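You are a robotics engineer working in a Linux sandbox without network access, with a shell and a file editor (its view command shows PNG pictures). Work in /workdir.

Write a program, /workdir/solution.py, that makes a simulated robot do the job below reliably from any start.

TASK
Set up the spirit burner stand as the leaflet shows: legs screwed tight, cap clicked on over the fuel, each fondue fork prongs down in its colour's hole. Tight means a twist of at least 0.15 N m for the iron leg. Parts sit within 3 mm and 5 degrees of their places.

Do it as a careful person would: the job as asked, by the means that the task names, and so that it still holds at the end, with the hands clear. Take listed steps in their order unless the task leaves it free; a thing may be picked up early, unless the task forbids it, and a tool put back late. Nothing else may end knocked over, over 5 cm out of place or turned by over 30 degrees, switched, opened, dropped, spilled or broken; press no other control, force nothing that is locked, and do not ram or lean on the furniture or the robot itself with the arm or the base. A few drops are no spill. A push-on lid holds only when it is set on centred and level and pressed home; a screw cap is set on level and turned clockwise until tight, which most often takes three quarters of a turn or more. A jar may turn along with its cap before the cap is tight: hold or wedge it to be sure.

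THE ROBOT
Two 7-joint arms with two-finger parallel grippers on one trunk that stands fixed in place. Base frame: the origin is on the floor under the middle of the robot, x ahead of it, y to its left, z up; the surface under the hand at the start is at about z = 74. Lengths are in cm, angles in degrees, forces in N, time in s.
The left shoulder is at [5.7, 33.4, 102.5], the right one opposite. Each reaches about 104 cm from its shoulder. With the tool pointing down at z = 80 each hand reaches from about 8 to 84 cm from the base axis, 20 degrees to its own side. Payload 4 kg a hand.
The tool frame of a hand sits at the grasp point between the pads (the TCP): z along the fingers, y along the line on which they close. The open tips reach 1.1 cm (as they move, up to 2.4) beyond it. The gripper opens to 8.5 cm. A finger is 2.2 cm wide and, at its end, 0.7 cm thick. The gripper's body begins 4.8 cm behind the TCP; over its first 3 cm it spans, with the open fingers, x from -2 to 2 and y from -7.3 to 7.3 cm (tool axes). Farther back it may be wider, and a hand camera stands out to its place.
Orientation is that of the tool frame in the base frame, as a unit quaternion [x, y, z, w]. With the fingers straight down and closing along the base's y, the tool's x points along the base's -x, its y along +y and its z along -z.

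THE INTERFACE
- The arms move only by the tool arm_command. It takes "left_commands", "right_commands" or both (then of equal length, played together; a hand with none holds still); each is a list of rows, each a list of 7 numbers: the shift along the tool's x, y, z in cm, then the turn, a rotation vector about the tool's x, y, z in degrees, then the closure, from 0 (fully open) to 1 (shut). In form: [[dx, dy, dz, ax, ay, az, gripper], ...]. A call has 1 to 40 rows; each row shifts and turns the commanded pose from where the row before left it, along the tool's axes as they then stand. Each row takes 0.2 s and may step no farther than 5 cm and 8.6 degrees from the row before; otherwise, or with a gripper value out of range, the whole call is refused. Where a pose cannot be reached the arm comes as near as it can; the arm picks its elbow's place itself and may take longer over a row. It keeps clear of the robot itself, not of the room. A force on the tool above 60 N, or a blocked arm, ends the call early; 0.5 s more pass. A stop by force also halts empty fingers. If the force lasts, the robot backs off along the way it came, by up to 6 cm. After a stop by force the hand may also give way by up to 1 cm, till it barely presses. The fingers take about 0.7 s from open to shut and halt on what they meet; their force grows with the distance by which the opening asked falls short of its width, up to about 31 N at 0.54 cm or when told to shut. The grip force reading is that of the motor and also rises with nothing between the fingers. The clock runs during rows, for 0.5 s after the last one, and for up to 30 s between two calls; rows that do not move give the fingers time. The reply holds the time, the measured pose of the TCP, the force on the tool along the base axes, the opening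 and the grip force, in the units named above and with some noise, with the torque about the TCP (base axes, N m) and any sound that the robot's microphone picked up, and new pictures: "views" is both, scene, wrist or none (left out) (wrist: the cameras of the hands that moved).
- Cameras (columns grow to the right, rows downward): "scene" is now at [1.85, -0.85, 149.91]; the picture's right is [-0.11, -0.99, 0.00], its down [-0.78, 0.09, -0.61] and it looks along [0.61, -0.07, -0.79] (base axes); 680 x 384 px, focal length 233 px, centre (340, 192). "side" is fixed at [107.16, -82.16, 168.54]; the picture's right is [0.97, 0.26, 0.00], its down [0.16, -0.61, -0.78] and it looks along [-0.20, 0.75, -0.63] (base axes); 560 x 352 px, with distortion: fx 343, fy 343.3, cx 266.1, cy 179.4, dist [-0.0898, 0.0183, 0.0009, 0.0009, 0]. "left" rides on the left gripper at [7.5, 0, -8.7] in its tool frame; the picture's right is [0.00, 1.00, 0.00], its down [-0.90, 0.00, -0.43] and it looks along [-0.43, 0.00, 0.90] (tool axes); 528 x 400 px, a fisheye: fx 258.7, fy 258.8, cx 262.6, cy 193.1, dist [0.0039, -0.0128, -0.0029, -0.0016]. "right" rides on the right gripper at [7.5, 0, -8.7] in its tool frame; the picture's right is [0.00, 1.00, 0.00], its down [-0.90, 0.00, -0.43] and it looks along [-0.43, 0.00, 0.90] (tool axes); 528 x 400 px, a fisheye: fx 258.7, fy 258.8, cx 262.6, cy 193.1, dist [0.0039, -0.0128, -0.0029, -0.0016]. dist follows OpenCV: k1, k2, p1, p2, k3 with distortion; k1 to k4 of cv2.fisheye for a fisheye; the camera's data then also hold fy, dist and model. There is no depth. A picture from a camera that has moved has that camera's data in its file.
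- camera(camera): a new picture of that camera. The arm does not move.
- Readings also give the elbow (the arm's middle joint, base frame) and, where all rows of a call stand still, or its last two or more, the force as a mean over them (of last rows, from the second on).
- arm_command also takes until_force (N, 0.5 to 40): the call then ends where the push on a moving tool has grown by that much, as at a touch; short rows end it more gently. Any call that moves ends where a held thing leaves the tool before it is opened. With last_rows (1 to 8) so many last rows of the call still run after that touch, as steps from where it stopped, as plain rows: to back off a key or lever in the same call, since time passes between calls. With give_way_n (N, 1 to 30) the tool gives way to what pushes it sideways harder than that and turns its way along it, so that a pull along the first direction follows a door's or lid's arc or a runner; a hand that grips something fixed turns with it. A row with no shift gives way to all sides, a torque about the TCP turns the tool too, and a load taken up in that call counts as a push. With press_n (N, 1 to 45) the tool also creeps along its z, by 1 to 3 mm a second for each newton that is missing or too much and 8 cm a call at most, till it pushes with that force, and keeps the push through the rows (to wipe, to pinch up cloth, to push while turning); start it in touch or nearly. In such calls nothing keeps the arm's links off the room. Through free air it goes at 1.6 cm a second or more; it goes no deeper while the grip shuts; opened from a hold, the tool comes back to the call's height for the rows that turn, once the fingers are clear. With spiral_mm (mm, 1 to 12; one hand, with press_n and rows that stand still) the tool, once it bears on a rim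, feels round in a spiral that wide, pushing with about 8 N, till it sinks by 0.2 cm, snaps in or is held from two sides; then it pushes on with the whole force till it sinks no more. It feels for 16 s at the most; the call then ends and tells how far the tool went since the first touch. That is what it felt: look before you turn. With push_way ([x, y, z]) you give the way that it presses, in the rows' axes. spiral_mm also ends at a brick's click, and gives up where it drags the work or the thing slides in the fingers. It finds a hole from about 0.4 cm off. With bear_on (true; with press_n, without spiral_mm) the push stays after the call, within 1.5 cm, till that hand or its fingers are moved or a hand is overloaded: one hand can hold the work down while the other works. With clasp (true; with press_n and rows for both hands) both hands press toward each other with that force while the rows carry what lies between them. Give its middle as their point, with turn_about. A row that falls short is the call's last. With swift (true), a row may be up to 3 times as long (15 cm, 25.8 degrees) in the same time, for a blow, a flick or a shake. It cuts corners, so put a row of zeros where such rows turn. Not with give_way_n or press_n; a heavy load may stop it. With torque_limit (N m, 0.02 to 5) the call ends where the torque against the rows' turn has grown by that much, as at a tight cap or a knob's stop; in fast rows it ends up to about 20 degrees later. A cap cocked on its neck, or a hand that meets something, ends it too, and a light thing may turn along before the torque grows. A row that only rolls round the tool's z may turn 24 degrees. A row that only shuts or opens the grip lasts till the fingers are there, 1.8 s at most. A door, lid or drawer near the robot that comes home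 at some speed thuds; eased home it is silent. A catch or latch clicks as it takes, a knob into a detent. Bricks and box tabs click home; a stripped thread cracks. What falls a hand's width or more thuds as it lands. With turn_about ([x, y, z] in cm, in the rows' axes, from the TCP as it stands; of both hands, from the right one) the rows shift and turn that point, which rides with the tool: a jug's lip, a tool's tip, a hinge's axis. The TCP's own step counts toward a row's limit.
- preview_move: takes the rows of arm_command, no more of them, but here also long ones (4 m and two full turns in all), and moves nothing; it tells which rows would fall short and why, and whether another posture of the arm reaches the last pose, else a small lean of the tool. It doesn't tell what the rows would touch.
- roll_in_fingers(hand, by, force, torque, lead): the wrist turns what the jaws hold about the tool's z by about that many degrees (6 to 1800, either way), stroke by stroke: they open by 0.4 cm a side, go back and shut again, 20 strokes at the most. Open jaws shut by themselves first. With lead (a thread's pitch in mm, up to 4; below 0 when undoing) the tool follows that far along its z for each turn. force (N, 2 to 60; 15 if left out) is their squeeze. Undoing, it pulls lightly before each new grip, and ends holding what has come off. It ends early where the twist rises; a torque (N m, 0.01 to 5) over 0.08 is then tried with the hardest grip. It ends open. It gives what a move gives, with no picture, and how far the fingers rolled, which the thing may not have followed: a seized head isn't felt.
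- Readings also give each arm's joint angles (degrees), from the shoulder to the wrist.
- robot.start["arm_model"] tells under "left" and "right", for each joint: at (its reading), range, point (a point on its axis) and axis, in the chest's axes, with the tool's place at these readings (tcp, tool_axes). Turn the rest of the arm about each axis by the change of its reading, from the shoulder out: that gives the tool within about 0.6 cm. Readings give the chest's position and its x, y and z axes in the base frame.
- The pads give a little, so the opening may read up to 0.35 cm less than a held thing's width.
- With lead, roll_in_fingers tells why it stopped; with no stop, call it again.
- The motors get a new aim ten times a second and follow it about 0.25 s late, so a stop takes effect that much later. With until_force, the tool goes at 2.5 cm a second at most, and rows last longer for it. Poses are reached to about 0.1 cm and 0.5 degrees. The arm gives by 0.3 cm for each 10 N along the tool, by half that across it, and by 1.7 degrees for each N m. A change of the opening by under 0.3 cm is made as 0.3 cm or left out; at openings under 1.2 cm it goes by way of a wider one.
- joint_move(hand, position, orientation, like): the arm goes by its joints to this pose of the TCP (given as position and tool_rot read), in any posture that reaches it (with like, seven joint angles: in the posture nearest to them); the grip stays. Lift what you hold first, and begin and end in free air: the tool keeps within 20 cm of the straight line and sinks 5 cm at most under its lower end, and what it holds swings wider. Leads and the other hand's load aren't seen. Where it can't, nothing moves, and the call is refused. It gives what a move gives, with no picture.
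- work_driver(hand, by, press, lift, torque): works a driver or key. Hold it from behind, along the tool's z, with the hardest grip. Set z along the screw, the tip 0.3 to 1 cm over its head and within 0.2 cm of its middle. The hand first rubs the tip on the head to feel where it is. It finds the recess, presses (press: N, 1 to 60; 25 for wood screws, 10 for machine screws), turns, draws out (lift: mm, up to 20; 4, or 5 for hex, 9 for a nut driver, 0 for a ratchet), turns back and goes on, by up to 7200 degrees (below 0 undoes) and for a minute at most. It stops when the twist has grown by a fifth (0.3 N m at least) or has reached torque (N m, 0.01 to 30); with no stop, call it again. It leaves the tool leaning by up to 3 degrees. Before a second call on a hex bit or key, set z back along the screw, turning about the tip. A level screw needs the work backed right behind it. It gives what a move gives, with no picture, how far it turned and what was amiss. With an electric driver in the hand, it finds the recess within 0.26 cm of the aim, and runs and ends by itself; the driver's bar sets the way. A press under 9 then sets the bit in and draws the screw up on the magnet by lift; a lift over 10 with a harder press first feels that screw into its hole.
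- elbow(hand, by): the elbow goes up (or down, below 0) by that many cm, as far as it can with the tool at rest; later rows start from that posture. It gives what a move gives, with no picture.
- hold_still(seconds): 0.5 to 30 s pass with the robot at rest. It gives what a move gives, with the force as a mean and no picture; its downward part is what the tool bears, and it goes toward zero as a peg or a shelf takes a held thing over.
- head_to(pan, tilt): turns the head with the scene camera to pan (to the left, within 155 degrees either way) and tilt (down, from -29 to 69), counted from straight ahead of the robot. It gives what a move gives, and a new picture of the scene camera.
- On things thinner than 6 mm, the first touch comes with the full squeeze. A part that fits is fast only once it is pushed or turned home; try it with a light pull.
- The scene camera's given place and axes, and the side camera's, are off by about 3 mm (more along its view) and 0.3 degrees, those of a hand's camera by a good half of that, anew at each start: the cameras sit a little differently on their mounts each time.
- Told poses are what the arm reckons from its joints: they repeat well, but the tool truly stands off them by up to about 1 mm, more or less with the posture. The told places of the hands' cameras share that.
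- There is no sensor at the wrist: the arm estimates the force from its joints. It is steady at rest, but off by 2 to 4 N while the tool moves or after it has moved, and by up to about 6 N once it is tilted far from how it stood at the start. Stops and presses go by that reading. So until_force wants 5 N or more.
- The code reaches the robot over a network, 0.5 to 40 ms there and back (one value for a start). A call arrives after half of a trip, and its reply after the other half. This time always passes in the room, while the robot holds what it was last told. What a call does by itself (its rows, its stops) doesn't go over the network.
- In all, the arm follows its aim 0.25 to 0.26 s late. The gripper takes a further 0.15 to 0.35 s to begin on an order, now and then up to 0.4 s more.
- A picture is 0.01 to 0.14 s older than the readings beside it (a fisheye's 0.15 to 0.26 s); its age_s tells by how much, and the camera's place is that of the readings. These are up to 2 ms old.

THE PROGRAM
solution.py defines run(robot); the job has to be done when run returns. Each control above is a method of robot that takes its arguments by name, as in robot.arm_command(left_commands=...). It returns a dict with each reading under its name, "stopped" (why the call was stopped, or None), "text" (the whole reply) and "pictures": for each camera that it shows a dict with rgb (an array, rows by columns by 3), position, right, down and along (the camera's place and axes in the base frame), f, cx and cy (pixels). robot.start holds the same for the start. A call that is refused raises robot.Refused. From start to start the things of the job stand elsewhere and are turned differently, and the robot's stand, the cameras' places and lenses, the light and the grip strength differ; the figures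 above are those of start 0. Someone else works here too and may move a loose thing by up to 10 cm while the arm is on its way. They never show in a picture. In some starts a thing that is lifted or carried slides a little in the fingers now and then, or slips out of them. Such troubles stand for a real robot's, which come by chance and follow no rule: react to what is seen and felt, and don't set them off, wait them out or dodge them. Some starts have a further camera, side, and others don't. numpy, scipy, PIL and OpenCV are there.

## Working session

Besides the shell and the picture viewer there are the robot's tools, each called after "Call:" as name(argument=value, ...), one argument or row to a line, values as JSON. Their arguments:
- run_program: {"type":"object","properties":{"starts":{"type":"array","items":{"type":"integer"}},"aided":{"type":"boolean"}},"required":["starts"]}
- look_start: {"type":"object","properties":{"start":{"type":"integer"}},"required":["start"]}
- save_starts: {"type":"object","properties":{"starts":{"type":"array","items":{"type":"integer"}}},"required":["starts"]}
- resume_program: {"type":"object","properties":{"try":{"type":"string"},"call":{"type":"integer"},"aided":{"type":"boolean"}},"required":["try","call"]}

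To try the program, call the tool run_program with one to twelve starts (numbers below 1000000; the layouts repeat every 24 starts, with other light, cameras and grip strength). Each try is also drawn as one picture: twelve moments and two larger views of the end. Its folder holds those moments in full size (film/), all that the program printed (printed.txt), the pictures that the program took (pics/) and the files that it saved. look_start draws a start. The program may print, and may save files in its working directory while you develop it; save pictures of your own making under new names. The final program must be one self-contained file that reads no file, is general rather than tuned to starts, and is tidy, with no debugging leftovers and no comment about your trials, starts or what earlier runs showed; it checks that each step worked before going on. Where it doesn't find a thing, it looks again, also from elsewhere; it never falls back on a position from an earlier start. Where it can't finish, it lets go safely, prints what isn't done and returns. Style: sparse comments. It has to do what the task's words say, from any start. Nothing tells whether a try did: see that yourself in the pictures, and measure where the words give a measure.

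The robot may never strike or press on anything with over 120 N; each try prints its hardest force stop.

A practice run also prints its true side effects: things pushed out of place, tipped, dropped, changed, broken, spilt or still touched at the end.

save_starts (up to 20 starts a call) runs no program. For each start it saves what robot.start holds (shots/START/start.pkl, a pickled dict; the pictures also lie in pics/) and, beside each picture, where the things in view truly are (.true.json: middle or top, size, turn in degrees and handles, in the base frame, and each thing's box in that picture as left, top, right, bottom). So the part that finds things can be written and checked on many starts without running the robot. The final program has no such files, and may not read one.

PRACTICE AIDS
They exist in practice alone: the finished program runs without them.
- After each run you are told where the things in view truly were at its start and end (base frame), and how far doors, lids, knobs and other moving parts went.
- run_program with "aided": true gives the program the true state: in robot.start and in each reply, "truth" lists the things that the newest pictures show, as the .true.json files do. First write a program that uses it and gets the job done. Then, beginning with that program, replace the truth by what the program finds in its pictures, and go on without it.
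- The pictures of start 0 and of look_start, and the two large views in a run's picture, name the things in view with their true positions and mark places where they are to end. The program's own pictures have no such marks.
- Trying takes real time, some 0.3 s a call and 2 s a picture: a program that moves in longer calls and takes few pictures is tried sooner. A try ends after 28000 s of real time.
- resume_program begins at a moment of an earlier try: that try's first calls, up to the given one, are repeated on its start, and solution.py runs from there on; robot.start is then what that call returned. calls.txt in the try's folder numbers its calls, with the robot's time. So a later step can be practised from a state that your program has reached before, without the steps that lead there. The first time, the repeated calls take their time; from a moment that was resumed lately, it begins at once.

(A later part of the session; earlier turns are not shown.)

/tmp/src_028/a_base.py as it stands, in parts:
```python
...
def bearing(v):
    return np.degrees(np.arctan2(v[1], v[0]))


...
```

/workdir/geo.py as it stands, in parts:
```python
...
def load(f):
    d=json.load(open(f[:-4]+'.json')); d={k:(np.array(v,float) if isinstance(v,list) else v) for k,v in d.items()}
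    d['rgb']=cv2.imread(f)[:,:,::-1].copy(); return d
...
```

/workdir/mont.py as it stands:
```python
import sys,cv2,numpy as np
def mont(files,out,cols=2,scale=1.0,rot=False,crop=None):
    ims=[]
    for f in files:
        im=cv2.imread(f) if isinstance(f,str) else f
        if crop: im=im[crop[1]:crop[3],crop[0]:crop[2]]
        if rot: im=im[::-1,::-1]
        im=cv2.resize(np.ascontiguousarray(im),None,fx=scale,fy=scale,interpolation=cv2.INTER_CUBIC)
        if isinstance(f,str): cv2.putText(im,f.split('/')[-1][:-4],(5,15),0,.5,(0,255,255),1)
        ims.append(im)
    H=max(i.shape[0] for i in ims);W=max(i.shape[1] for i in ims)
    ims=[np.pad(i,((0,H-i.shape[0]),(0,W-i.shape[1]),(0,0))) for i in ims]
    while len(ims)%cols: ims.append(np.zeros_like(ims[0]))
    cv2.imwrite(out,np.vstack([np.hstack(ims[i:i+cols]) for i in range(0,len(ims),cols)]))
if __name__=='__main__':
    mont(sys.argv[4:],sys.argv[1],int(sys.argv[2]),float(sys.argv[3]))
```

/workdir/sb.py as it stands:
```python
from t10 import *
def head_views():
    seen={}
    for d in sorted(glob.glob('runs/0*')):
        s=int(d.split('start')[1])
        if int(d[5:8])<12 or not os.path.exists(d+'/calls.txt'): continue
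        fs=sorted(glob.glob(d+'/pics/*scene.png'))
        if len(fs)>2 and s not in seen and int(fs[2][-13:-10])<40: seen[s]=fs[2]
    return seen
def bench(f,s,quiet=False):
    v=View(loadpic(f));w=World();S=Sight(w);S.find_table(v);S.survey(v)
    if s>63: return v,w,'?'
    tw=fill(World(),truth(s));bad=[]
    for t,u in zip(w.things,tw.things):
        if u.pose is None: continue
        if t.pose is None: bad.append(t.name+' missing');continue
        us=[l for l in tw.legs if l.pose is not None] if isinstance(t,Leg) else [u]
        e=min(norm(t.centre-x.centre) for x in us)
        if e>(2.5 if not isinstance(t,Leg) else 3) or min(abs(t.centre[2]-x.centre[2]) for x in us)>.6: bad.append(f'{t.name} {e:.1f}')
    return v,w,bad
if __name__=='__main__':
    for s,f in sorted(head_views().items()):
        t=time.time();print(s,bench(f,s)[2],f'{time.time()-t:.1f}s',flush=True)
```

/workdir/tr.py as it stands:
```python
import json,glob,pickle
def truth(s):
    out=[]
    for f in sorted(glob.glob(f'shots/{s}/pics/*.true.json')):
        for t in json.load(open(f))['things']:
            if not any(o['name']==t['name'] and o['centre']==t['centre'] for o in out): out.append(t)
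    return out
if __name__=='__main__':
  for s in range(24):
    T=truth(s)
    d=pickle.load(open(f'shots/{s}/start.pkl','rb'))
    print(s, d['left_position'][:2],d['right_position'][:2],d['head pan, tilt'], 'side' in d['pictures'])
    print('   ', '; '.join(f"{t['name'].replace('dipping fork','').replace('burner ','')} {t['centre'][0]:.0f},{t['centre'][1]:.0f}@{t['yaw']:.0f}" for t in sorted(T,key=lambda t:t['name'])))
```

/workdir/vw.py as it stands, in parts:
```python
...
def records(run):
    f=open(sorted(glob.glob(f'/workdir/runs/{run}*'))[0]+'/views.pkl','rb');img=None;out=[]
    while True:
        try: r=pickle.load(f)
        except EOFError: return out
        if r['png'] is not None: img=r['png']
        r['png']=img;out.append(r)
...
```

```bash
cd /workdir; grep -v "    fit " runs/030_start97/log.txt | cut -c1-230 | sed -n 1,200p
```

```text
[17s c18] survey unsure: [('board', [57.0, -3.0]), ('burner cup', [50.0, 20.0]), ('fuel tin', [51.0, 29.0]), ('burner cap', [40.0, 31.0]), ('leg 1', [55.0, -51.0]), ('pot ring', [71.0, -47.0]), ('caquelon', [40.0, -41.0]), ('red f
[25s c22]   locate leg 1 True 0.92/138 at [ 54.07 -51.47  75.25] by [-1.24 -0.21 -0.  ] 2.9deg
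[29s c25]   locate pot ring True 1.00/202 at [ 71.3  -48.22  74.  ] by [-0.03 -0.74  0.  ] 3.9deg
[34s c28]   locate caquelon True 0.98/205 at [ 40.11 -41.73  80.  ] by [-0.04 -0.53  0.  ] 0.9deg
[39s c31]   locate board True 0.96/348 at [56.81 -3.57 76.  ] by [ 0.02 -0.5  -0.  ] 0.9deg
[46s c35]   locate red fork True 0.99/129 at [75.24 16.37 76.1 ] by [ 0.72 -0.71 -0.  ] 0.7deg
[53s c38]   locate burner cup True 0.91/142 at [50.65 19.48 76.  ] by [ 1.03 -0.1  -0.  ] 0.0deg
[60s c41]   locate yellow fork True 0.93/153 at [75.43 20.57 76.1 ] by [ 0.69 -0.56 -0.  ] 0.7deg
[75s c49]   locate green fork True 0.82/145 at [75.61 24.7  76.1 ] by [ 0.08 -0.72 -0.  ] 1.3deg
[80s c52]   locate fuel tin True 1.00/60 at [51.6  28.11 76.8 ] by [ 0.3  -0.41 -0.  ] 0.0deg
[87s c55]   locate blue fork True 1.00/153 at [75.83 28.98 76.1 ] by [-0.02 -0.66 -0.  ] 0.4deg
[92s c58]   locate burner cap True 0.84/130 at [40.03 30.77 76.2 ] by [ 0.37 -0.28 -0.  ] 0.0deg
[92s c58] grasp burner cup left cost 3.3 tilt 0 to [61.79 -3.16 76.  ]
[97s c62]   locate burner cup True 0.90/141 at [50.74 19.47 76.  ] by [ 0.1  -0.01 -0.  ] 0.0deg
[101s c65]   locate burner cup True 0.94/141 at [50.7  19.49 76.  ] by [-0.04  0.03 -0.  ] 0.0deg
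[104s c68]   locate burner cup True 0.96/141 at [50.71 19.53 76.  ] by [0.01 0.03 0.  ] 0.0deg
[109s c73]   grasped 4.84
[129s c89]   LOWERED burner cup 0.41 off [-0.03  0.03] F [-0.9  0.3 -2.4]
[140s c90]   stopped arm_command stopped in row 8 (left hand): it sank and bears again, or is held from two sides; the commanded pose is now the measured one
[140s c90]   spiral ['the left tool went since the first touch: [-0.37, 0.21, -0.16]', 'stopped in row 8 (left hand): it sank and bears again, or is held from two sides; the commanded pose is now the measured one']
[144s c94]   locate burner cup True 0.96/114 at [61.59 -3.08 78.  ] by [0.03 0.01 0.  ] 0.0deg
[144s c94] DONE burner cup [ 0. -0.  2.] 165.0 lean 0.0
[153s c100] survey unsure: [('leg 2', [45.0, -12.0]), ('leg 3', [44.0, -6.0])] missing: []
[160s c104]   locate leg 2 False 0.31/74 at [ 45.21 -12.89  75.25] by [-0.14 -1.28  0.  ] 5.3deg
[176s c109]   locate leg 2 False 0.45/99 at [ 58.26 -12.95  75.25] by [12.91 -1.34 -0.  ] 88.5deg
[192s c115]   locate leg 3 True 0.64/75 at [44.56 -6.87 75.25] by [ 0.1 -0.6  0. ] 2.4deg
[192s c115] grasp fuel tin left cost 4.8 tilt 0 to [61.55 -3.09 76.4 ]
[208s c123]   locate fuel tin True 1.00/60 at [51.54 28.11 76.8 ] by [-0.06  0.    0.  ] 0.0deg
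[212s c126]   locate fuel tin True 1.00/60 at [51.53 28.1  76.8 ] by [-0.   -0.01 -0.  ] 0.0deg
[215s c129]   locate fuel tin True 1.00/60 at [51.56 28.11 76.8 ] by [ 0.03  0.01 -0.  ] 0.0deg
[220s c134]   grasped 4.05
[240s c150]   LOWERED fuel tin 0.58 off [-0.01 -0.01] F [ 1.1  1.9 -0.2]
[244s c154]   locate fuel tin True 1.00/60 at [61.58 -3.07 79.2 ] by [ 0.09 -0.03  0.  ] 0.0deg
[244s c154] DONE fuel tin [ 0.  -0.   2.4] 150.0 lean 0.0
[253s c159] survey unsure: [] missing: ['leg 2']
[253s c159] grasp burner cap left cost 4.1 tilt 0 to [61.49 -3.05 77.4 ]
[260s c164]   locate burner cap True 0.89/127 at [39.91 30.73 76.2 ] by [-0.12 -0.03 -0.  ] 0.0deg
[263s c167]   locate burner cap True 0.88/127 at [39.91 30.73 76.2 ] by [ 0.  0. -0.] 0.0deg
[266s c170]   locate burner cap True 0.94/127 at [39.93 30.72 76.2 ] by [ 0.02 -0.02 -0.  ] 0.0deg
[271s c175]   grasped 5.68
[294s c192]   LOWERED burner cap 0.04 off [-0.01 -0.05] F [ 0.8 -0.2  1.4]
[296s c193]   heard snap arm_command
[301s c198]   locate burner cap True 0.91/127 at [61.53 -3.1  79.6 ] by [ 0.06 -0.07  0.  ] 0.0deg
[301s c198] DONE burner cap [ 0.  -0.   3.4] 150.0 lean 0.0
[308s c203] survey unsure: [] missing: ['leg 2']
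[308s c203] grasp leg 1 right cost 7.1 tilt 25 to [ 55. -24.  74.]
[319s c208]   locate leg 1 True 0.96/138 at [ 54.05 -51.49  75.25] by [-0.01 -0.03  0.  ] 0.1deg
[323s c211]   locate leg 1 True 0.83/127 at [ 54.06 -51.46  75.25] by [0.01 0.03 0.  ] 0.0deg
[326s c214]   locate leg 1 True 0.94/114 at [ 54.08 -51.48  75.25] by [ 0.01 -0.02  0.  ] 0.0deg
[330s c219]   grasped 2.6
[350s c233]   LOWERED leg 1 0.10 off [ 0.04 -0.  ] F [-0.8  2.   0.4]
[354s c237]   locate leg 1 True 0.93/136 at [ 55.   -23.91  78.7 ] by [-0.    0.09  0.  ] 0.0deg
[354s c237] grasp leg 1 right cost 2.6 tilt 0 to [62.06 -9.4  76.  ]
[363s c243]   locate leg 1 True 0.79/106 at [ 54.95 -24.    78.7 ] by [-0.04 -0.09  0.  ] 0.0deg
[367s c246]   locate leg 1 True 0.81/114 at [ 55.04 -24.02  78.7 ] by [ 0.09 -0.02  0.  ] 0.0deg
[370s c249]   locate leg 1 True 0.85/123 at [ 55.04 -24.01  78.7 ] by [-0.01  0.01  0.  ] 0.0deg
[374s c254]   grasped 2.55
[390s c270]   LOWERED leg 1 0.59 off [-0.03  0.05] F [ 1.3 -0.7  0.4]
[457s c271]   roll [62.17, -9.41, 83.49] ['fingers rolled: 1030.0', 'strokes: 6']
[510s c272]   stopped roll_in_fingers the twist at the wrist rose to the torque asked for
[510s c272]   roll [62.12, -9.47, 83.43] ['fingers rolled: 399.0', 'strokes: 5', 'stopped: the twist at the wrist rose to the torque asked for']
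[514s c276]   locate leg 1 True 0.70/109 at [62.1  -9.44 80.7 ] by [-0.06 -0.02  0.  ] 0.0deg
[514s c276] DONE leg 1 [0.  6.4 2. ] -90.0 lean 0.0
[522s c281] survey unsure: [('leg 2', [65.0, -9.0])] missing: []
[530s c286]   locate leg 2 False 0.33/80 at [ 62.61 -11.04  77.25] by [-2.83 -2.09  0.  ] 12.0deg
[542s c291]   locate leg 2 False 0.27/111 at [ 65.99 -10.17  77.25] by [ 0.55 -1.21  0.  ] 13.7deg
[557s c297] survey unsure: [('leg 2', [65.0, -9.0])] missing: []
[564s c301]   locate leg 2 False 0.32/100 at [65.98 -9.69 77.25] by [ 0.54 -0.77  0.  ] 0.8deg
[576s c306]   locate leg 2 False 0.27/110 at [ 65.98 -10.2   77.25] by [ 0.53 -1.28 -0.  ] 14.4deg
[591s c312] survey unsure: [('leg 2', [73.0, -30.0])] missing: []
[597s c316]   locate leg 2 True 0.64/131 at [ 70.65 -30.41  76.02] by [-2.56 -0.29  0.77] 30.2deg
[597s c316] grasp leg 2 right cost 7.0 tilt 19 to [ 58.   -29.    75.25]
[618s c323]   locate leg 2 False 0.39/142 at [ 70.66 -30.39  75.25] by [ 0.01  0.02 -0.77] 26.3deg
[618s c323] !! 618 s: the leg 2 is not where it was
[635s c329] survey unsure: [('leg 2', [71.0, -30.0])] missing: []
[643s c334]   locate leg 2 True 0.71/133 at [ 70.72 -30.18  75.85] by [ 0.07  0.23 -0.17] 9.9deg
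[643s c334] grasp leg 2 right cost 6.7 tilt 19 to [ 60.5  -28.33  75.25]
[650s c338]   locate leg 2 True 0.65/123 at [ 70.56 -30.34  75.96] by [-0.16 -0.16  0.11] 9.5deg
[650s c338] !! 650 s: the leg 2 has moved
[663s c344] survey unsure: [] missing: []
[663s c344] grasp leg 2 right cost 7.5 tilt 24 to [ 58.   -29.    75.25]
[676s c350]   locate leg 2 False 0.40/136 at [ 70.75 -30.34  75.25] by [ 0.19  0.   -0.71] 21.4deg
[676s c350] !! 676 s: the leg 2 is not where it was
[693s c356] survey unsure: [('leg 2', [71.0, -30.0])] missing: []
[700s c361]   locate leg 2 True 0.67/132 at [ 70.71 -30.17  75.85] by [ 0.15  0.16 -0.11] 9.1deg
[700s c361] grasp leg 2 right cost 7.3 tilt 19 to [ 60.5  -28.33  75.25]
[710s c365]   locate leg 2 True 0.62/124 at [ 70.56 -30.36  75.93] by [-0.15 -0.19  0.07] 9.2deg
[710s c365] !! 710 s: the leg 2 has moved
[722s c371] survey unsure: [] missing: []
[722s c371] grasp leg 2 right cost 9.0 tilt 24 to [ 58.   -29.    75.25]
[735s c377]   locate leg 2 True 0.94/94 at [ 73.08 -30.05  75.25] by [ 2.52  0.31 -0.68] 176.6deg
[735s c377] !! 735 s: the leg 2 has moved
[753s c383] survey unsure: [] missing: []
[753s c383] grasp leg 2 right cost 7.2 tilt 35 to [ 58. -18.  74.]
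[764s c388]   locate leg 2 True 0.93/80 at [ 73.04 -30.06  75.25] by [-0.04 -0.01 -0.  ] 0.1deg
[770s c391]   locate leg 2 True 0.93/72 at [ 73.06 -30.04  75.25] by [0.02 0.02 0.  ] 0.2deg
[776s c394]   locate leg 2 True 0.71/68 at [ 73.08 -30.08  75.25] by [ 0.02 -0.05  0.  ] 1.2deg
[781s c399]   grasped 2.6
[803s c417]   LOWERED leg 2 0.45 off [-0.02 -0.02] F [-0.8  0.7  0.5]
[807s c421]   locate leg 2 True 0.73/115 at [ 57.93 -18.07  78.7 ] by [-0.07 -0.07  0.  ] 0.0deg
[807s c421] grasp leg 2 right cost 3.2 tilt 0 to [66.82  0.63 76.  ]
[814s c426]   locate leg 2 True 0.68/107 at [ 57.87 -18.1   78.7 ] by [-0.06 -0.03  0.  ] 0.0deg
[820s c429]   locate leg 2 True 0.62/115 at [ 57.95 -18.15  78.7 ] by [ 0.08 -0.05  0.  ] 0.0deg
[825s c432]   locate leg 2 True 0.78/125 at [ 57.95 -18.2   78.7 ] by [-0.01 -0.05  0.  ] 0.0deg
[830s c437]   grasped 2.55
[849s c454]   LOWERED leg 2 0.94 off [-0.03 -0.04] F [ 1.2 -0.9  2.2]
[856s c455]   stopped arm_command stopped in row 8 (right hand): it sank and bears again, or is held from two sides; the commanded pose is now the measured one
[856s c455]   spiral ['the right tool went since the first touch: [0.01, 0.14, -0.41]', 'stopped in row 8 (right hand): it sank and bears again, or is held from two sides; the commanded pose is now the measured one']
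[923s c456]   roll [66.88, 0.66, 83.59] ['fingers rolled: 960.0', 'strokes: 6']
[976s c457]   stopped roll_in_fingers the twist at the wrist rose to the torque asked for
[976s c457]   roll [66.8, 0.69, 83.39] ['fingers rolled: 450.0', 'strokes: 5', 'stopped: the twist at the wrist rose to the torque asked for']
[980s c461]   locate leg 2 False 0.43/108 at [66.8   0.67 80.7 ] by [0.01 0.05 0.  ] 0.0deg
[992s c467]   locate leg 2 True 1.00/130 at [66.71  0.66 80.7 ] by [-0.   -0.05  0.  ] 0.0deg
[992s c467] DONE leg 2 [-5.54 -3.2   2.  ] -105.0 lean 0.0
[1000s c472] survey unsure: [] missing: []
[1000s c472] !! 1000 s: no way is found to bring the leg 3 to its place
[1002s c474] survey unsure: [('leg 3', [45.0, -7.0])] missing: []
[1009s c479]   locate leg 3 True 0.52/67 at [44.5  -5.38 75.25] by [-0.06  1.49 -0.  ] 1.3deg
[1009s c479] !! 1009 s: no way is found to bring the leg 3 to its place
[1024s c485] survey unsure: [('leg 3', [45.0, -5.0])] missing: []
[1032s c490]   locate leg 3 True 0.66/86 at [44.26 -3.41 75.81] by [-0.24  1.97  0.56] 9.0deg
[1032s c490] !! 1032 s: no way is found to bring the leg 3 to its place
[1048s c496] survey unsure: [('leg 3', [44.0, -3.0])] missing: []
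[1056s c501]   locate leg 3 False 0.27/106 at [44.12 -2.8  77.25] by [-0.14  0.6   1.44] 9.8deg
[1072s c506]   locate leg 3 False 0.29/142 at [43.28 -4.32 77.25] by [-0.98 -0.92  1.44] 9.8deg
[1095s c512] survey unsure: [('leg 3', [66.0, -9.0])] missing: []
[1112s c519]   locate leg 3 False 0.33/108 at [ 65.7  -10.11  77.25] by [ 0.02 -1.28  0.  ] 12.5deg
[1134s c525]   locate leg 3 False 0.31/142 at [59.37 -9.98 77.25] by [-6.31 -1.15  0.  ] 68.1deg
[1152s c531] survey unsure: [('leg 3', [62.0, 22.0])] missing: []
[1164s c535]   locate leg 3 False 0.36/112 at [62.78 22.26 75.25] by [0.72 0.55 0.  ] 3.6deg
[1182s c539]   locate leg 3 False 0.39/134 at [58.68 16.52 76.8 ] by [-3.38 -5.2   1.55] 120.6deg
[1195s c543] survey unsure: [] missing: ['leg 3']
[1198s c546] survey unsure: [('leg 3', [75.0, 26.0])] missing: []
[1204s c550]   locate leg 3 False 0.41/133 at [69.16 23.99 76.8 ] by [-6.32 -2.13 -0.  ] 0.4deg
[1225s c554]   locate leg 3 False 0.40/138 at [76.19 26.17 76.8 ] by [0.71 0.06 0.  ] 0.2deg
[1235s c557] survey unsure: [] missing: ['leg 3']
[1239s c560] survey unsure: [('leg 3', [64.0, 13.0])] missing: []
[1245s c563]   locate leg 3 False 0.43/129 at [74.4  21.58 76.8 ] by [10.56  8.51  0.  ] 118.9deg
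[1262s c567]   locate leg 3 False 0.34/145 at [64.03 12.92 76.8 ] by [ 0.2  -0.15 -0.  ] 4.2deg
[1273s c571] survey unsure: [('leg 3', [37.0, 5.0])] missing: []
[1277s c574]   locate leg 3 False 0.33/141 at [36.23  4.09 75.25] by [-0.45 -0.8  -0.  ] 8.4deg
[1286s c578]   locate leg 3 False 0.44/55 at [31.6  14.02 78.7 ] by [-5.08  9.13  3.45] 90.4deg
[1297s c584] survey unsure: [] missing: ['leg 3']
[1302s c587] survey unsure: [('leg 3', [30.0, 9.0])] missing: []
[1310s c591]   locate leg 3 False 0.41/143 at [30.29  4.9  75.25] by [-0.13 -4.07  0.  ] 168.0deg
[1319s c594]   locate leg 3 False 0.24/122 at [41.88  3.5  80.7 ] by [11.45 -5.46  5.45] 92.1deg
[1329s c599] survey unsure: [('leg 3', [45.0, -11.0])] missing: []
[1336s c604]   locate leg 3 True 0.66/65 at [45.01 -9.77 75.18] by [-0.44  1.48 -0.07] 6.6deg
[1336s c604] !! 1336 s: no way is found to bring the leg 3 to its place
[1351s c610] survey unsure: [('leg 3', [45.0, -10.0])] missing: []
[1359s c615]   locate leg 3 False 0.43/138 at [42.99 -8.68 77.25] by [-2.02  1.08  2.07] 4.6deg
[1368s c619]   locate leg 3 False 0.33/108 at [43.84 -9.52 75.25] by [-1.17  0.25  0.07] 8.5deg
[1382s c625] survey unsure: [('leg 3', [45.0, -11.0])] missing: []
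[1391s c630]   locate leg 3 False 0.38/93 at [43.46 -0.14 75.25] by [-2.03 11.15 -0.  ] 178.9deg
[1400s c634]   locate leg 3 False 0.35/75 at [45.06 -9.73 75.25] by [-0.43  1.57  0.  ] 0.4deg
[1411s c639] survey unsure: [('leg 3', [66.0, -9.0])] missing: []
[1418s c643]   locate leg 3 False 0.35/81 at [ 62.66 -11.1   77.25] by [-3.06 -2.03  0.  ] 5.9deg
[1434s c648]   locate leg 3 False 0.33/133 at [ 66.54 -10.33  77.25] by [ 0.82 -1.27  0.  ] 1.6deg
[1450s c653] survey unsure: [] missing: ['leg 3']
[1453s c656] survey unsure: [('leg 3', [27.0, -0.0])] missing: []
[1463s c660]   locate leg 3 False 0.24/98 at [22.1  -5.51 78.7 ] by [-4.89 -5.47  3.45] 108.2deg
[1469s c663]   locate leg 3 False 0.29/140 at [27.14 -0.91 75.25] by [ 0.16 -0.88  0.  ] 0.8deg
[1478s c667] survey unsure: [] missing: ['leg 3']
[1483s c670] survey unsure: [('leg 3', [64.0, 17.0])] missing: []
[1489s c673]   locate leg 3 False 0.28/134 at [63.94 17.45 76.8 ] by [0.11 0.89 0.  ] 5.7deg
[1505s c677]   locate leg 3 False 0.30/135 at [64.67 24.73 76.8 ] by [0.85 8.18 0.  ] 159.5deg
[1516s c681] survey unsure: [] missing: ['leg 3']
[1531s c687] survey unsure: [('leg 3', [58.0, -13.0])] missing: []
[1544s c691]   locate leg 3 False 0.37/116 at [ 58.99 -13.06  75.25] by [ 0.8   0.24 -0.  ] 0.5deg
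[1565s c696]   locate leg 3 False 0.33/70 at [ 57.4  -12.61  75.25] by [-0.79  0.7   0.  ] 9.0deg
[1581s c700] survey unsure: [] missing: ['leg 3']
[1590s c704] survey unsure: [('leg 3', [62.0, 22.0])] missing: []
[1604s c708]   locate leg 3 False 0.37/132 at [65.04 28.95 76.8 ] by [3.11 7.06 1.55] 76.6deg
[1617s c712]   locate leg 3 False 0.36/104 at [62.58 21.38 75.25] by [ 0.65 -0.5   0.  ] 5.5deg
[1633s c716] survey unsure: [('leg 3', [44.0, 2.0])] missing: []
[1641s c721]   locate leg 3 False 0.43/101 at [43.5   0.28 75.25] by [-0.48 -1.57  0.  ] 1.8deg
[1659s c726]   locate leg 3 False 0.50/26 at [44.71  0.95 75.25] by [ 0.73 -0.91 -0.  ] 10.3deg
[1677s c731] survey unsure: [('leg 3', [64.0, -9.0])] missing: []
[1685s c736]   locate leg 3 False 0.26/121 at [66.12 -9.38 77.25] by [ 1.74 -0.81  0.  ] 1.0deg
[1703s c741]   locate leg 3 False 0.33/83 at [ 62.57 -11.09  78.7 ] by [-1.81 -2.52  1.45] 90.1deg
[1724s c747] survey unsure: [('leg 3', [20.0, 1.0])] missing: []
[1735s c753]   locate leg 3 False 0.27/143 at [19.37  5.79 75.25] by [-0.95  4.45 -0.  ] 66.1deg
[1740s c756]   locate leg 3 False 0.33/141 at [18.57  4.41 75.25] by [-1.75  3.08 -0.  ] 113.1deg
[1748s c760] survey unsure: [('leg 3', [66.0, 17.0])] missing: []
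[1753s c763]   locate leg 3 False 0.42/139 at [66.39 17.88 76.8 ] by [ 0.63  0.44 -0.  ] 10.9deg
[1771s c767]   locate leg 3 False 0.36/135 at [62.63 15.85 76.8 ] by [-3.13 -1.59  0.  ] 163.7deg
[1783s c770] survey unsure: [('leg 3', [64.0, 13.0])] missing: []
[1789s c773]   locate leg 3 False 0.40/126 at [75.4  21.98 76.8 ] by [11.51  9.04  0.  ] 59.0deg
[1805s c777]   locate leg 3 False 0.35/136 at [65.04 21.85 76.8 ] by [1.15 8.92 0.  ] 92.3deg
[1816s c781] survey unsure: [('leg 3', [26.0, 0.0])] missing: []
[1820s c784]   locate leg 3 False 0.30/130 at [25.15  1.09 78.7 ] by [-1.08  1.07  0.  ] 0.0deg
[1826s c787]   locate leg 3 False 0.38/92 at [18.48 14.86 78.7 ] by [-7.75 14.84  0.  ] 0.0deg
[1838s c793] survey unsure: [('leg 3', [38.0, -65.0])] missing: []
[1842s c796]   locate leg 3 False 0.18/124 at [ 38.86 -64.25  78.7 ] by [0.98 1.1  0.  ] 0.0deg
[1851s c800]   locate leg 3 False 0.49/103 at [ 26.45 -73.41  75.25] by [-11.43  -8.06  -3.45] 179.0deg
[1860s c804] survey unsure: [('leg 3', [77.0, 15.0])] missing: []
[1874s c810]   locate leg 3 False 0.28/105 at [74.85 14.4  75.25] by [-2.51 -0.6   0.  ] 54.5deg
[1891s c815]   locate leg 3 False 0.35/85 at [78.68 17.64 78.7 ] by [1.32 2.64 3.45] 91.3deg
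[1891s c815] !! 1891 s: the leg 3 is nowhere to be seen
[1912s c823] survey unsure: [] missing: ['leg 3']
```

View /workdir/runs/030_start97/film.png

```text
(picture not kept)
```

```bash
cd /workdir; grep "survey" runs/030_start97/log.txt | head -3; ls runs/030_start97/pics | head -30; cat vw.py; cat lib.py | head -60
```

```text
[17s c18] survey unsure: [('board', [57.0, -3.0]), ('burner cup', [50.0, 20.0]), ('fuel tin', [51.0, 29.0]), ('burner cap', [40.0, 31.0]), ('leg 1', [55.0, -51.0]), ('pot ring', [71.0, -47.0]), ('caquelon', [40.0, -41.0]), ('red fork', [75.0, 17.0]), ('yellow fork', [75.0, 21.0]), ('green fork', [76.0, 25.0]), ('blue fork', [76.0, 30.0])] missing: ['leg 2', 'leg 3']
[153s c100] survey unsure: [('leg 2', [45.0, -12.0]), ('leg 3', [44.0, -6.0])] missing: []
[253s c159] survey unsure: [] missing: ['leg 2']
000_left.json
000_left.png
000_right.json
000_right.png
000_scene.json
000_scene.png
000_side.json
000_side.png
003_left.json
003_left.png
006_right.json
006_right.png
013_scene.json
013_scene.png
014_scene.json
014_scene.png
016_left.json
016_left.png
018_right.json
018_right.png
019_scene.json
019_scene.png
020_scene.json
020_scene.png
025_right.json
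025_right.png
029_right.json
029_right.png
032_right.json
032_right.png
from lib import *
def records(run):
    f=open(sorted(glob.glob(f'/workdir/runs/{run}*'))[0]+'/views.pkl','rb');img=None;out=[]
    while True:
        try: r=pickle.load(f)
        except EOFError: return out
        if r['png'] is not None: img=r['png']
        r['png']=img;out.append(r)
def view_of(r,mask=True):
    v=View.__new__(View);v.rgb=cv2.imdecode(r['png'],1).astype(np.float32);v.pose=Pose(*r['cam']);v.tool=Pose(*r['tool']);v.focal,v.centre,v.lens=r['lens'];v.free=cv2.imdecode(r['free'],0);return v
def world_of(r):
    w=World()
    for t in w.things:
        if t.name in r['world']: t.pose=Pose(*r['world'][t.name]);t.sure=True
    return w,[t for t in w.things if t.name==r['name']][0]
def draw(v,pose,edges,found,label,px=480,full=False,gain=1.3):
    E=pose@edges[:,:3];found=np.zeros(len(E),bool) if found is None or len(found)!=len(E) else found
    P=v.project(E) if len(E) else np.array([[264,200.]]);c=(P.min(0)+P.max(0))/2;r=int(np.ptp(P,axis=0).max()/2*1.15+14)
    if full or r>170: c,r=(264,264),264
    S=max(1,round(px/2/r));im=show(v,[],S,gain)
    cs,_=cv2.findContours(cv2.resize(v.free,None,fx=S,fy=S,interpolation=cv2.INTER_NEAREST),cv2.RETR_LIST,cv2.CHAIN_APPROX_NONE);cv2.drawContours(im,cs,-1,(255,120,0),1)
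    for u,k in zip(P,found): x,y=np.round((u+.5)*S-1).astype(int);cv2.rectangle(im,(x,y),(x+1,y+1),(0,255,0) if k else (0,0,255),-1)
    im=np.pad(im,((300*S,)*2,(300*S,)*2,(0,0)));x,y=((np.array(c)-r+300)*S).astype(int);im=cv2.resize(im[y:y+2*r*S,x:x+2*r*S],(px,px),interpolation=cv2.INTER_AREA)
    cv2.putText(im,label,(4,16),0,.5,(0,255,255),1);return im
if __name__=='__main__':
    R=records(sys.argv[1]);ims=[]
    for a in sys.argv[2:]:
        full=a.endswith('f');n,_,name=a.rstrip('f').partition(':')
        rs=[r for r in R if r['n']==int(n) and name in r['name']]
        r=rs[-1] if name else rs[0]
        ims.append(draw(view_of(r),Pose(*r['pose']),r['edges'],r['found'],f"{r['n']} {r['name']} {r['score']:.2f}",480 if len(sys.argv)>5 else 640,full))
    mont(ims,'v/a.png',min(4,len(ims)))
import glob,pickle,json,time,sys,os
for _f in sorted(glob.glob('/workdir/src/[a-y]_*.py')): exec(compile(open(_f).read(),_f,'exec'))
np.set_printoptions(precision=3,suppress=True,linewidth=170)
from mont import mont
from tr import truth
def start(s): return pickle.load(open(f'/workdir/shots/{s}/start.pkl','rb'))
def loadpic(f):
    d=json.load(open(f[:-4]+'.json')); d={k:(np.array(v,float) if isinstance(v,list) else v) for k,v in d.items()}
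    d['rgb']=cv2.imread(f)[:,:,::-1].copy(); return d
def show(view,pts=(),S=2,gain=1.0,crop=None,cols=((0,0,255),(0,255,0),(255,0,0),(255,0,255))):
    im=(255*(np.clip(view.rgb,0,255)/255)**(1/gain)).astype(np.uint8)[:,:,::-1]
    im=cv2.resize(im,None,fx=S,fy=S,interpolation=cv2.INTER_CUBIC)
    for k,P in enumerate(pts):
        for u in (view.project(P) if np.shape(P)[-1]==3 else np.array(P)):
            x,y=np.round((u+.5)*S-.5).astype(int)
            if 0<=x<im.shape[1]-1 and 0<=y<im.shape[0]-1: im[y:y+(2 if S>2 else 1),x:x+(2 if S>2 else 1)]=cols[k%4]
    if crop is not None:
        c,r=crop;x,y=np.clip(np.array(c)-r,0,None).astype(int)*S;im=im[y:y+2*r*S,x:x+2*r*S]
    return im
def true_pose(t):
    c=np.array(t['centre'],float);n=t['name'];yaw=t['yaw']
    if n=='fondue board': return flat(at_height(c,t['foot_top_z'][0]),yaw)@Pose([-3.75,0,0])
    if 'dipping' in n:
        if t['tilt']>45: return lying(c+11*heading(yaw+90),yaw-90)
        return flat(c-11*UP,yaw)
    if n=='iron leg':
        if t['tilt']>45: return lying(c-4.7*heading(yaw),yaw)
        return flat(c-4.7*UP,yaw)
    if n=='fork rest': return flat(at_height(c,74),yaw+90)
    if 'leaflet' in n: return flat(at_height(c,74),yaw-90)@Pose([9.65,0,0])
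    p=flat(c-t['size'][2]/2*UP,yaw)
    return p@Pose([-3.45,0,0]) if 'caquelon' in n else p
def fill(w,T):
    legs=iter(w.legs)
    for t in T:
        n=t['name']
        o={'fondue board':w.board,'burner cup':w.cup,'fuel tin':w.tin,'burner cap':w.cap,'pot ring':w.ring,'small caquelon':w.pot,'fork rest':w.rest}.get(n)
        if 'leaflet' in n:o=w.leaflet
        if n=='iron leg':o=next(legs)
        if 'dipping' in n:o=[f for f in w.forks if n.startswith(f.colour)][0]
        if o is not None:o.pose=true_pose(t)
    return w
```

View /workdir/runs/030_start97/pics/020_scene.png

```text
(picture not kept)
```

```bash
cd /workdir; python - <<'E'
from vw import *
R=records('030_start97')
last=None
for r in R:
    l=r['world'].get('leaflet')
    s=None if l is None else (l[0].round(1).tolist(), round(bearing(l[1][:,0])))
    if s!=last: print(r['n'],s); last=s
E
cat runs/030_start97/pics/020_scene.json | head -c 600; cat t45.py | head -40; ls t*.py | wc -l; grep -l "survey" t*.py
```

```text
22 ([94.1, -16.0, 74.0], 4)
104 ([94.0, -15.4, 74.0], 4)
164 ([94.0, -15.3, 74.0], 4)
208 ([94.0, -15.4, 74.0], 4)
286 ([94.0, -15.2, 74.0], 4)
334 ([94.1, -15.4, 74.0], 4)
350 ([94.0, -15.0, 74.0], 4)
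377 ([94.0, -14.8, 74.0], 4)
388 ([94.0, -14.7, 74.0], 4)
479 ([94.0, -15.0, 74.0], 4)
490 ([94.0, -14.9, 74.0], 4)
501 ([94.0, -15.1, 74.0], 4)
615 ([94.0, -15.0, 74.0], 3)
830 ([93.9, -14.8, 74.0], 4)
841 ([93.9, -14.6, 74.0], 4)
947 ([94.0, -14.9, 74.0], 4)
{"position": [1.91, -0.0, 149.93], "right": [0.0002, -1.0, 0.0], "down": [-0.7877, -0.0002, -0.6161], "along": [0.6161, 0.0001, -0.7877], "f": 283.5, "cx": 340.0, "cy": 192.0, "age_s": 0.045}# replay the locates of logged runs with the present code; report differences
from vw import *
n=0
for d in sorted(glob.glob(f'runs/{sys.argv[1]}*')):
    R=[r for r in records(d[5:]) if r['kind']=='locate']
    log=open(d+'/log.txt').read()
    for r in R:
        w,t=world_of(r)
        if not isinstance(t,Part) or isinstance(t,Fork) and t.stands: continue
        P=Pose(*r['pose'])
        tilted=between(P.z,t.levelled(P).z)>1
        if not(tilted or r['score']<.7): continue
        v=view_of(r);t.sure=False;t.pose=P;t0=time.time();f=Sight(w).nearby(t,v,13);n+=1
        key={'caquelon':'small caquelon'}.get(t.name,t.name.replace(' fork',' dipping fork'));key='iron leg' if isinstance(t,Leg) else key
        def err(p):
            c=p@{Leg:4.7*UP,Fork:11*UP,Pot:vec(3.45,0,3.4)}.get(type(t),t.middle)
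            return min([norm(c-x['centre']) for x in r['truth'] or [] if x['name']==key] or [99])
        tl=between(f.pose.z,t.levelled(f.pose).z)
        if tilted or tl>1 or abs(err(P)-err(f.pose))>.4 and f.score>.5:
            print(d[5:],r['n'],t.name,f"was {r['score']:.2f} e{err(P):.1f} t{between(P.z,t.levelled(P).z):.0f} now {f.score:.2f}/{f.count} e{err(f.pose):.1f} t{tl:.0f} {time.time()-t0:.0f}s",flush=True)
print(n)
53
```

```bash
cd /workdir; wc -l sb.py sb2.py tune.py tr.py; cat tr.py; cat sb2.py | head -50; ls shots/1 shots/1/pics; python - <<'E'
import json,glob
for s in range(24):
    o=[]
    for f in glob.glob(f'/workdir/shots/{s}/pics/*.true.json'):
        d=json.load(open(f)); d=d if isinstance(d,list) else d.get('things',d)
        o+=[(t['centre'],t['yaw']) for t in d if 'leaflet' in t['name']]
    print(s,o[:1])
E
```

```text
  23 sb.py
   4 sb2.py
  58 tune.py
  13 tr.py
  98 total
import json,glob,pickle
def truth(s):
    out=[]
    for f in sorted(glob.glob(f'shots/{s}/pics/*.true.json')):
        for t in json.load(open(f))['things']:
            if not any(o['name']==t['name'] and o['centre']==t['centre'] for o in out): out.append(t)
    return out
if __name__=='__main__':
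  for s in range(24):
    T=truth(s)
    d=pickle.load(open(f'shots/{s}/start.pkl','rb'))
    print(s, d['left_position'][:2],d['right_position'][:2],d['head pan, tilt'], 'side' in d['pictures'])
    print('   ', '; '.join(f"{t['name'].replace('dipping fork','').replace('burner ','')} {t['centre'][0]:.0f},{t['centre'][1]:.0f}@{t['yaw']:.0f}" for t in sorted(T,key=lambda t:t['name'])))
from t10 import *
for s in range(64):
    st=start(s);v=View(st['pictures']['scene']);w=World();L=FL(st);A=[Arm(h,L,w) for h in HANDS];S=Sight(w,A);S.find_table(v);P=S.painted(v);tb=fill(World(),truth(s)).board
    print(s,[[(round(float(sc),2),int(norm(p@tb.middle-tb.centre)+abs(wrap(p.yaw-tb.pose.yaw))/6)) for sc,p in P.search(l,w.low+2,np.minimum(w.high-2,[100,90]),1)[:1]] for l in tb.looks],end='; ')
shots/1:
pics
start.pkl

shots/1/pics:
000_left.json
000_left.png
000_left.true.json
000_right.json
000_right.png
000_right.true.json
000_scene.json
000_scene.png
000_scene.true.json
000_side.json
000_side.png
000_side.true.json
0 []
1 [([31.1, -9.5, 87.3], 90.0)]
2 [([32.6, -2.9, 87.3], 90.0)]
3 []
4 []
5 [([36.1, -4.5, 87.3], 90.0)]
6 [([36.1, -4.5, 87.3], 90.0)]
7 [([35.0, -13.4, 87.3], 86.0)]
8 []
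9 [([31.6, -5.8, 87.3], 91.0)]
10 []
11 []
12 [([31.1, -4.5, 87.3], 90.0)]
13 [([31.1, -4.5, 87.3], 90.0)]
14 []
15 []
16 []
17 [([35.7, -3.9, 87.3], 87.0)]
18 []
19 [([33.2, -3.5, 87.3], 91.0)]
20 []
21 []
22 []
23 []
```

Call:
save_starts(
  starts=[1008,1009,1010,1011,1012,1013,1014,1015,1016,1017,1018,1019,1020,1021,1022,1023,1024,1025,1026,1027],
)

```text
shots/1008: start.pkl, pics/000_scene.true.json, pics/000_right.true.json, pics/000_left.true.json, pics/000_side.true.json
shots/1009: start.pkl, pics/000_scene.true.json, pics/000_right.true.json, pics/000_left.true.json, pics/000_side.true.json
shots/1010: start.pkl, pics/000_scene.true.json, pics/000_right.true.json, pics/000_left.true.json, pics/000_side.true.json
shots/1011: start.pkl, pics/000_scene.true.json, pics/000_right.true.json, pics/000_left.true.json, pics/000_side.true.json
shots/1012: start.pkl, pics/000_scene.true.json, pics/000_right.true.json, pics/000_left.true.json, pics/000_side.true.json
shots/1013: start.pkl, pics/000_scene.true.json, pics/000_right.true.json, pics/000_left.true.json, pics/000_side.true.json
shots/1014: start.pkl, pics/000_scene.true.json, pics/000_right.true.json, pics/000_left.true.json, pics/000_side.true.json
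shots/1015: start.pkl, pics/000_scene.true.json, pics/000_right.true.json, pics/000_left.true.json, pics/000_side.true.json
shots/1016: start.pkl, pics/000_scene.true.json, pics/000_right.true.json, pics/000_left.true.json, pics/000_side.true.json
shots/1017: start.pkl, pics/000_scene.true.json, pics/000_right.true.json, pics/000_left.true.json, pics/000_side.true.json
shots/1018: start.pkl, pics/000_scene.true.json, pics/000_right.true.json, pics/000_left.true.json, pics/000_side.true.json
shots/1019: start.pkl, pics/000_scene.true.json, pics/000_right.true.json, pics/000_left.true.json, pics/000_side.true.json
shots/1020: start.pkl, pics/000_scene.true.json, pics/000_right.true.json, pics/000_left.true.json, pics/000_side.true.json
shots/1021: start.pkl, pics/000_scene.true.json, pics/000_right.true.json, pics/000_left.true.json, pics/000_side.true.json
shots/1022: start.pkl, pics/000_scene.true.json, pics/000_right.true.json, pics/000_left.true.json, pics/000_side.true.json
shots/1023: start.pkl, pics/000_scene.true.json, pics/000_right.true.json, pics/000_left.true.json, pics/000_side.true.json
shots/1024: start.pkl, pics/000_scene.true.json, pics/000_right.true.json, pics/000_left.true.json, pics/000_side.true.json
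shots/1025: start.pkl, pics/000_scene.true.json, pics/000_right.true.json, pics/000_left.true.json, pics/000_side.true.json
shots/1026: start.pkl, pics/000_scene.true.json, pics/000_right.true.json, pics/000_left.true.json, pics/000_side.true.json
shots/1027: start.pkl, pics/000_scene.true.json, pics/000_right.true.json, pics/000_left.true.json, pics/000_side.true.json
```

```bash
cd /workdir; cat > heads.py <<'E'
from lib import *
import re
def heads(pat='*'):
    """first parked head view of each run"""
    out=[]
    for d in sorted(glob.glob(f'/workdir/runs/{pat}')):
        s=int(d.split('start')[-1])
        for f in sorted(glob.glob(d+'/pics/0[0-3]?_scene.json')):
            j=json.load(open(f))
            if not os.path.basename(f).startswith('000') and abs(j['right'][0])<.02 and abs(j['along'][2]+.788)<.02:
                out.append((s,f[:-5]+'.png'));break
    return out
if __name__=='__main__':
    H=heads();print(len(H),sorted({s for s,_ in H}))
    ims=[]
    for l in range(24):
        f=[f for s,f in H if s%24==l][-1];im=cv2.resize(cv2.imread(f)[60:360,90:590],(400,240),interpolation=cv2.INTER_AREA);cv2.putText(im,str(l),(4,16),0,.6,(0,255,255),2);ims.append(im)
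    mont(ims,'v/a.png',4)
E
python heads.py
```

```text
69 [0, 1, 2, 3, 4, 5, 6, 7, 8, 9, 10, 11, 12, 13, 14, 15, 16, 17, 18, 19, 20, 21, 22, 23, 28, 31, 35, 44, 96, 97, 101, 104, 106, 110, 112, 114, 117, 119]
```

View /workdir/v/a.png

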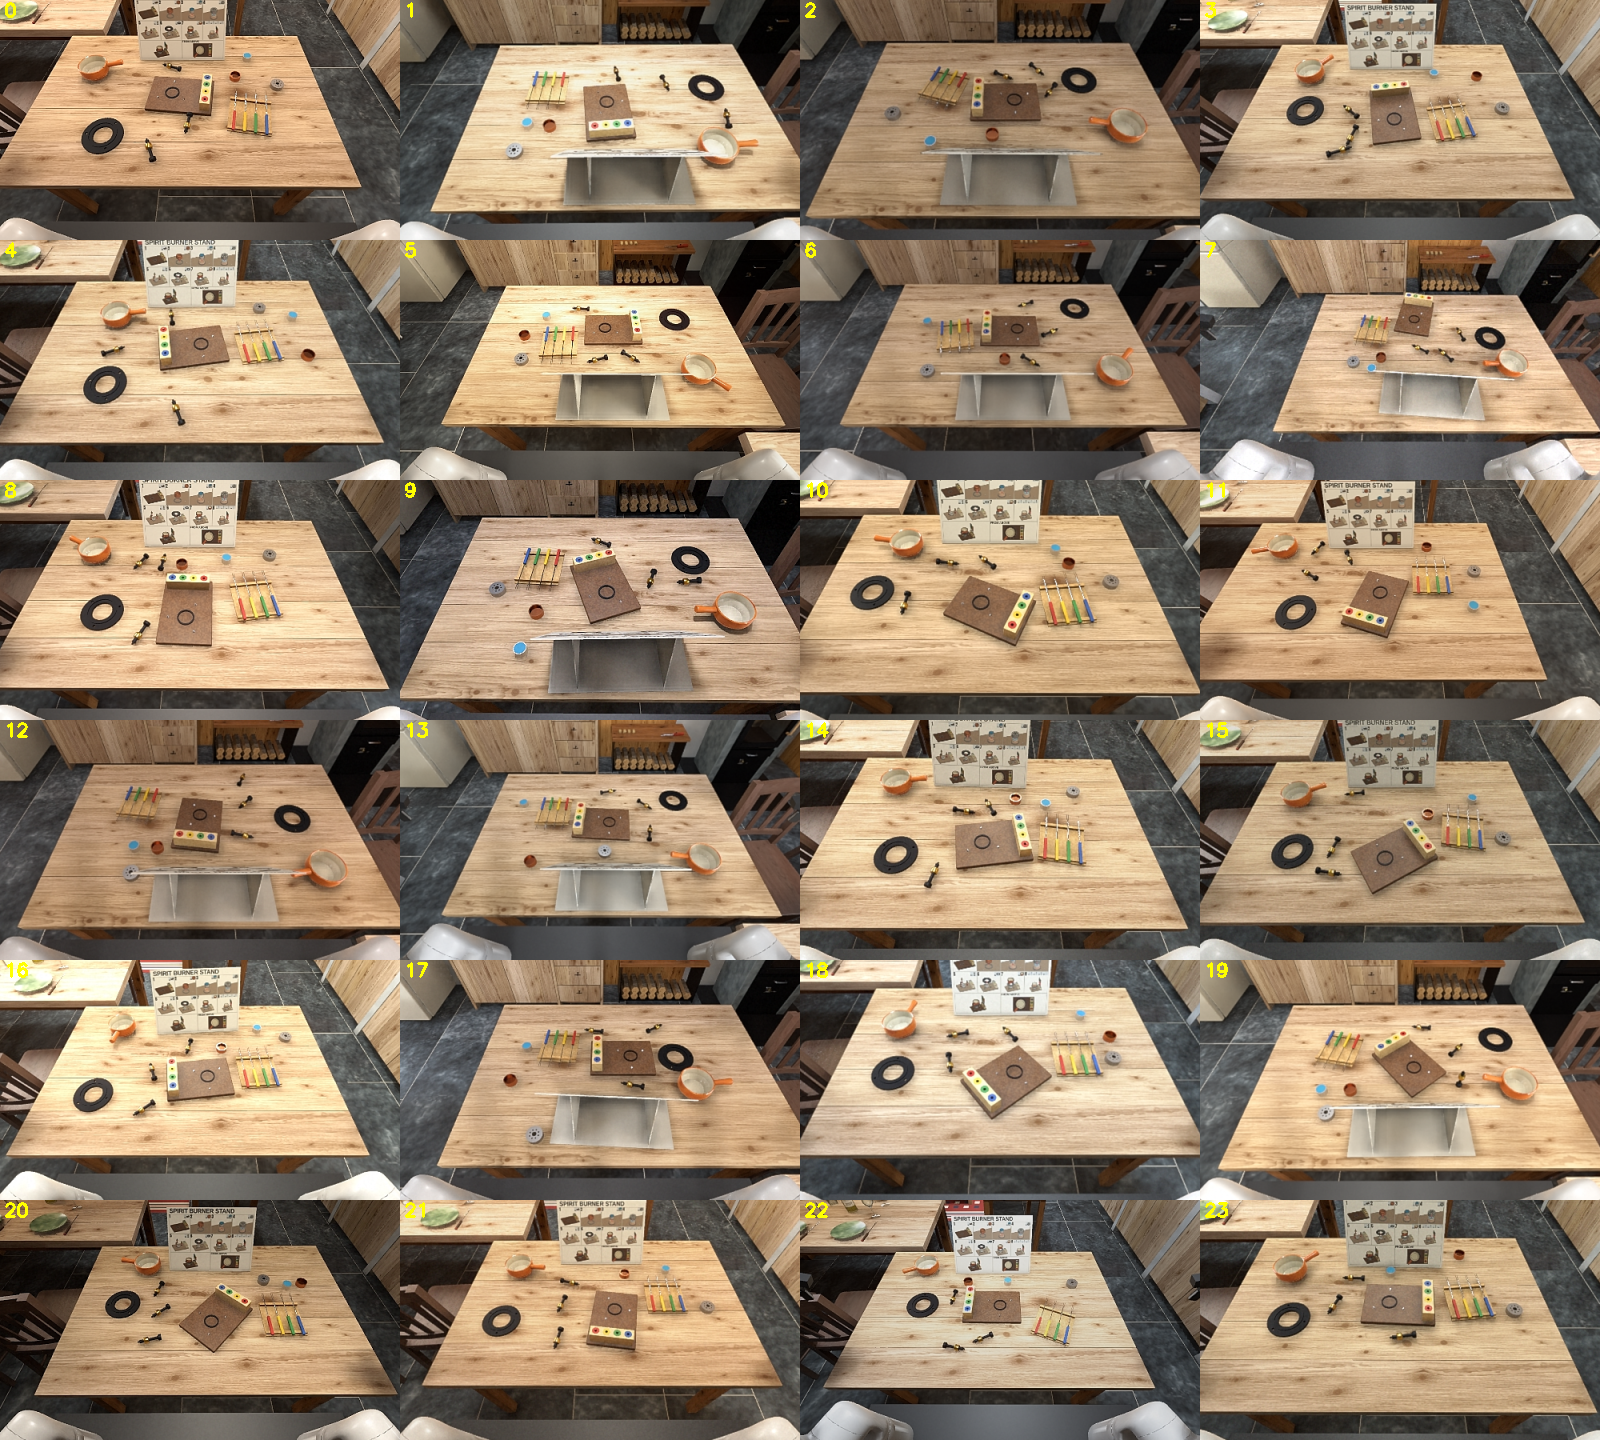

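Call:
save_starts(
  starts=[1028,1029,1030,1031,1032,1033,1034,1035,1036,1037,1038,1039,1040,1041,1042,1043,1044,1045,1046,1047],
)

```text
shots/1028: start.pkl, pics/000_scene.true.json, pics/000_right.true.json, pics/000_left.true.json, pics/000_side.true.json
shots/1029: start.pkl, pics/000_scene.true.json, pics/000_right.true.json, pics/000_left.true.json, pics/000_side.true.json
shots/1030: start.pkl, pics/000_scene.true.json, pics/000_right.true.json, pics/000_left.true.json, pics/000_side.true.json
shots/1031: start.pkl, pics/000_scene.true.json, pics/000_right.true.json, pics/000_left.true.json, pics/000_side.true.json
shots/1032: start.pkl, pics/000_scene.true.json, pics/000_right.true.json, pics/000_left.true.json, pics/000_side.true.json
shots/1033: start.pkl, pics/000_scene.true.json, pics/000_right.true.json, pics/000_left.true.json, pics/000_side.true.json
shots/1034: start.pkl, pics/000_scene.true.json, pics/000_right.true.json, pics/000_left.true.json, pics/000_side.true.json
shots/1035: start.pkl, pics/000_scene.true.json, pics/000_right.true.json, pics/000_left.true.json, pics/000_side.true.json
shots/1036: start.pkl, pics/000_scene.true.json, pics/000_right.true.json, pics/000_left.true.json, pics/000_side.true.json
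shots/1037: start.pkl, pics/000_scene.true.json, pics/000_right.true.json, pics/000_left.true.json, pics/000_side.true.json
shots/1038: start.pkl, pics/000_scene.true.json, pics/000_right.true.json, pics/000_left.true.json, pics/000_side.true.json
shots/1039: start.pkl, pics/000_scene.true.json, pics/000_right.true.json, pics/000_left.true.json, pics/000_side.true.json
shots/1040: start.pkl, pics/000_scene.true.json, pics/000_right.true.json, pics/000_left.true.json, pics/000_side.true.json
shots/1041: start.pkl, pics/000_scene.true.json, pics/000_right.true.json, pics/000_left.true.json, pics/000_side.true.json
shots/1042: start.pkl, pics/000_scene.true.json, pics/000_right.true.json, pics/000_left.true.json, pics/000_side.true.json
shots/1043: start.pkl, pics/000_scene.true.json, pics/000_right.true.json, pics/000_left.true.json, pics/000_side.true.json
shots/1044: start.pkl, pics/000_scene.true.json, pics/000_right.true.json, pics/000_left.true.json, pics/000_side.true.json
shots/1045: start.pkl, pics/000_scene.true.json, pics/000_right.true.json, pics/000_left.true.json, pics/000_side.true.json
shots/1046: start.pkl, pics/000_scene.true.json, pics/000_right.true.json, pics/000_left.true.json, pics/000_side.true.json
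shots/1047: start.pkl, pics/000_scene.true.json, pics/000_right.true.json, pics/000_left.true.json, pics/000_side.true.json
```

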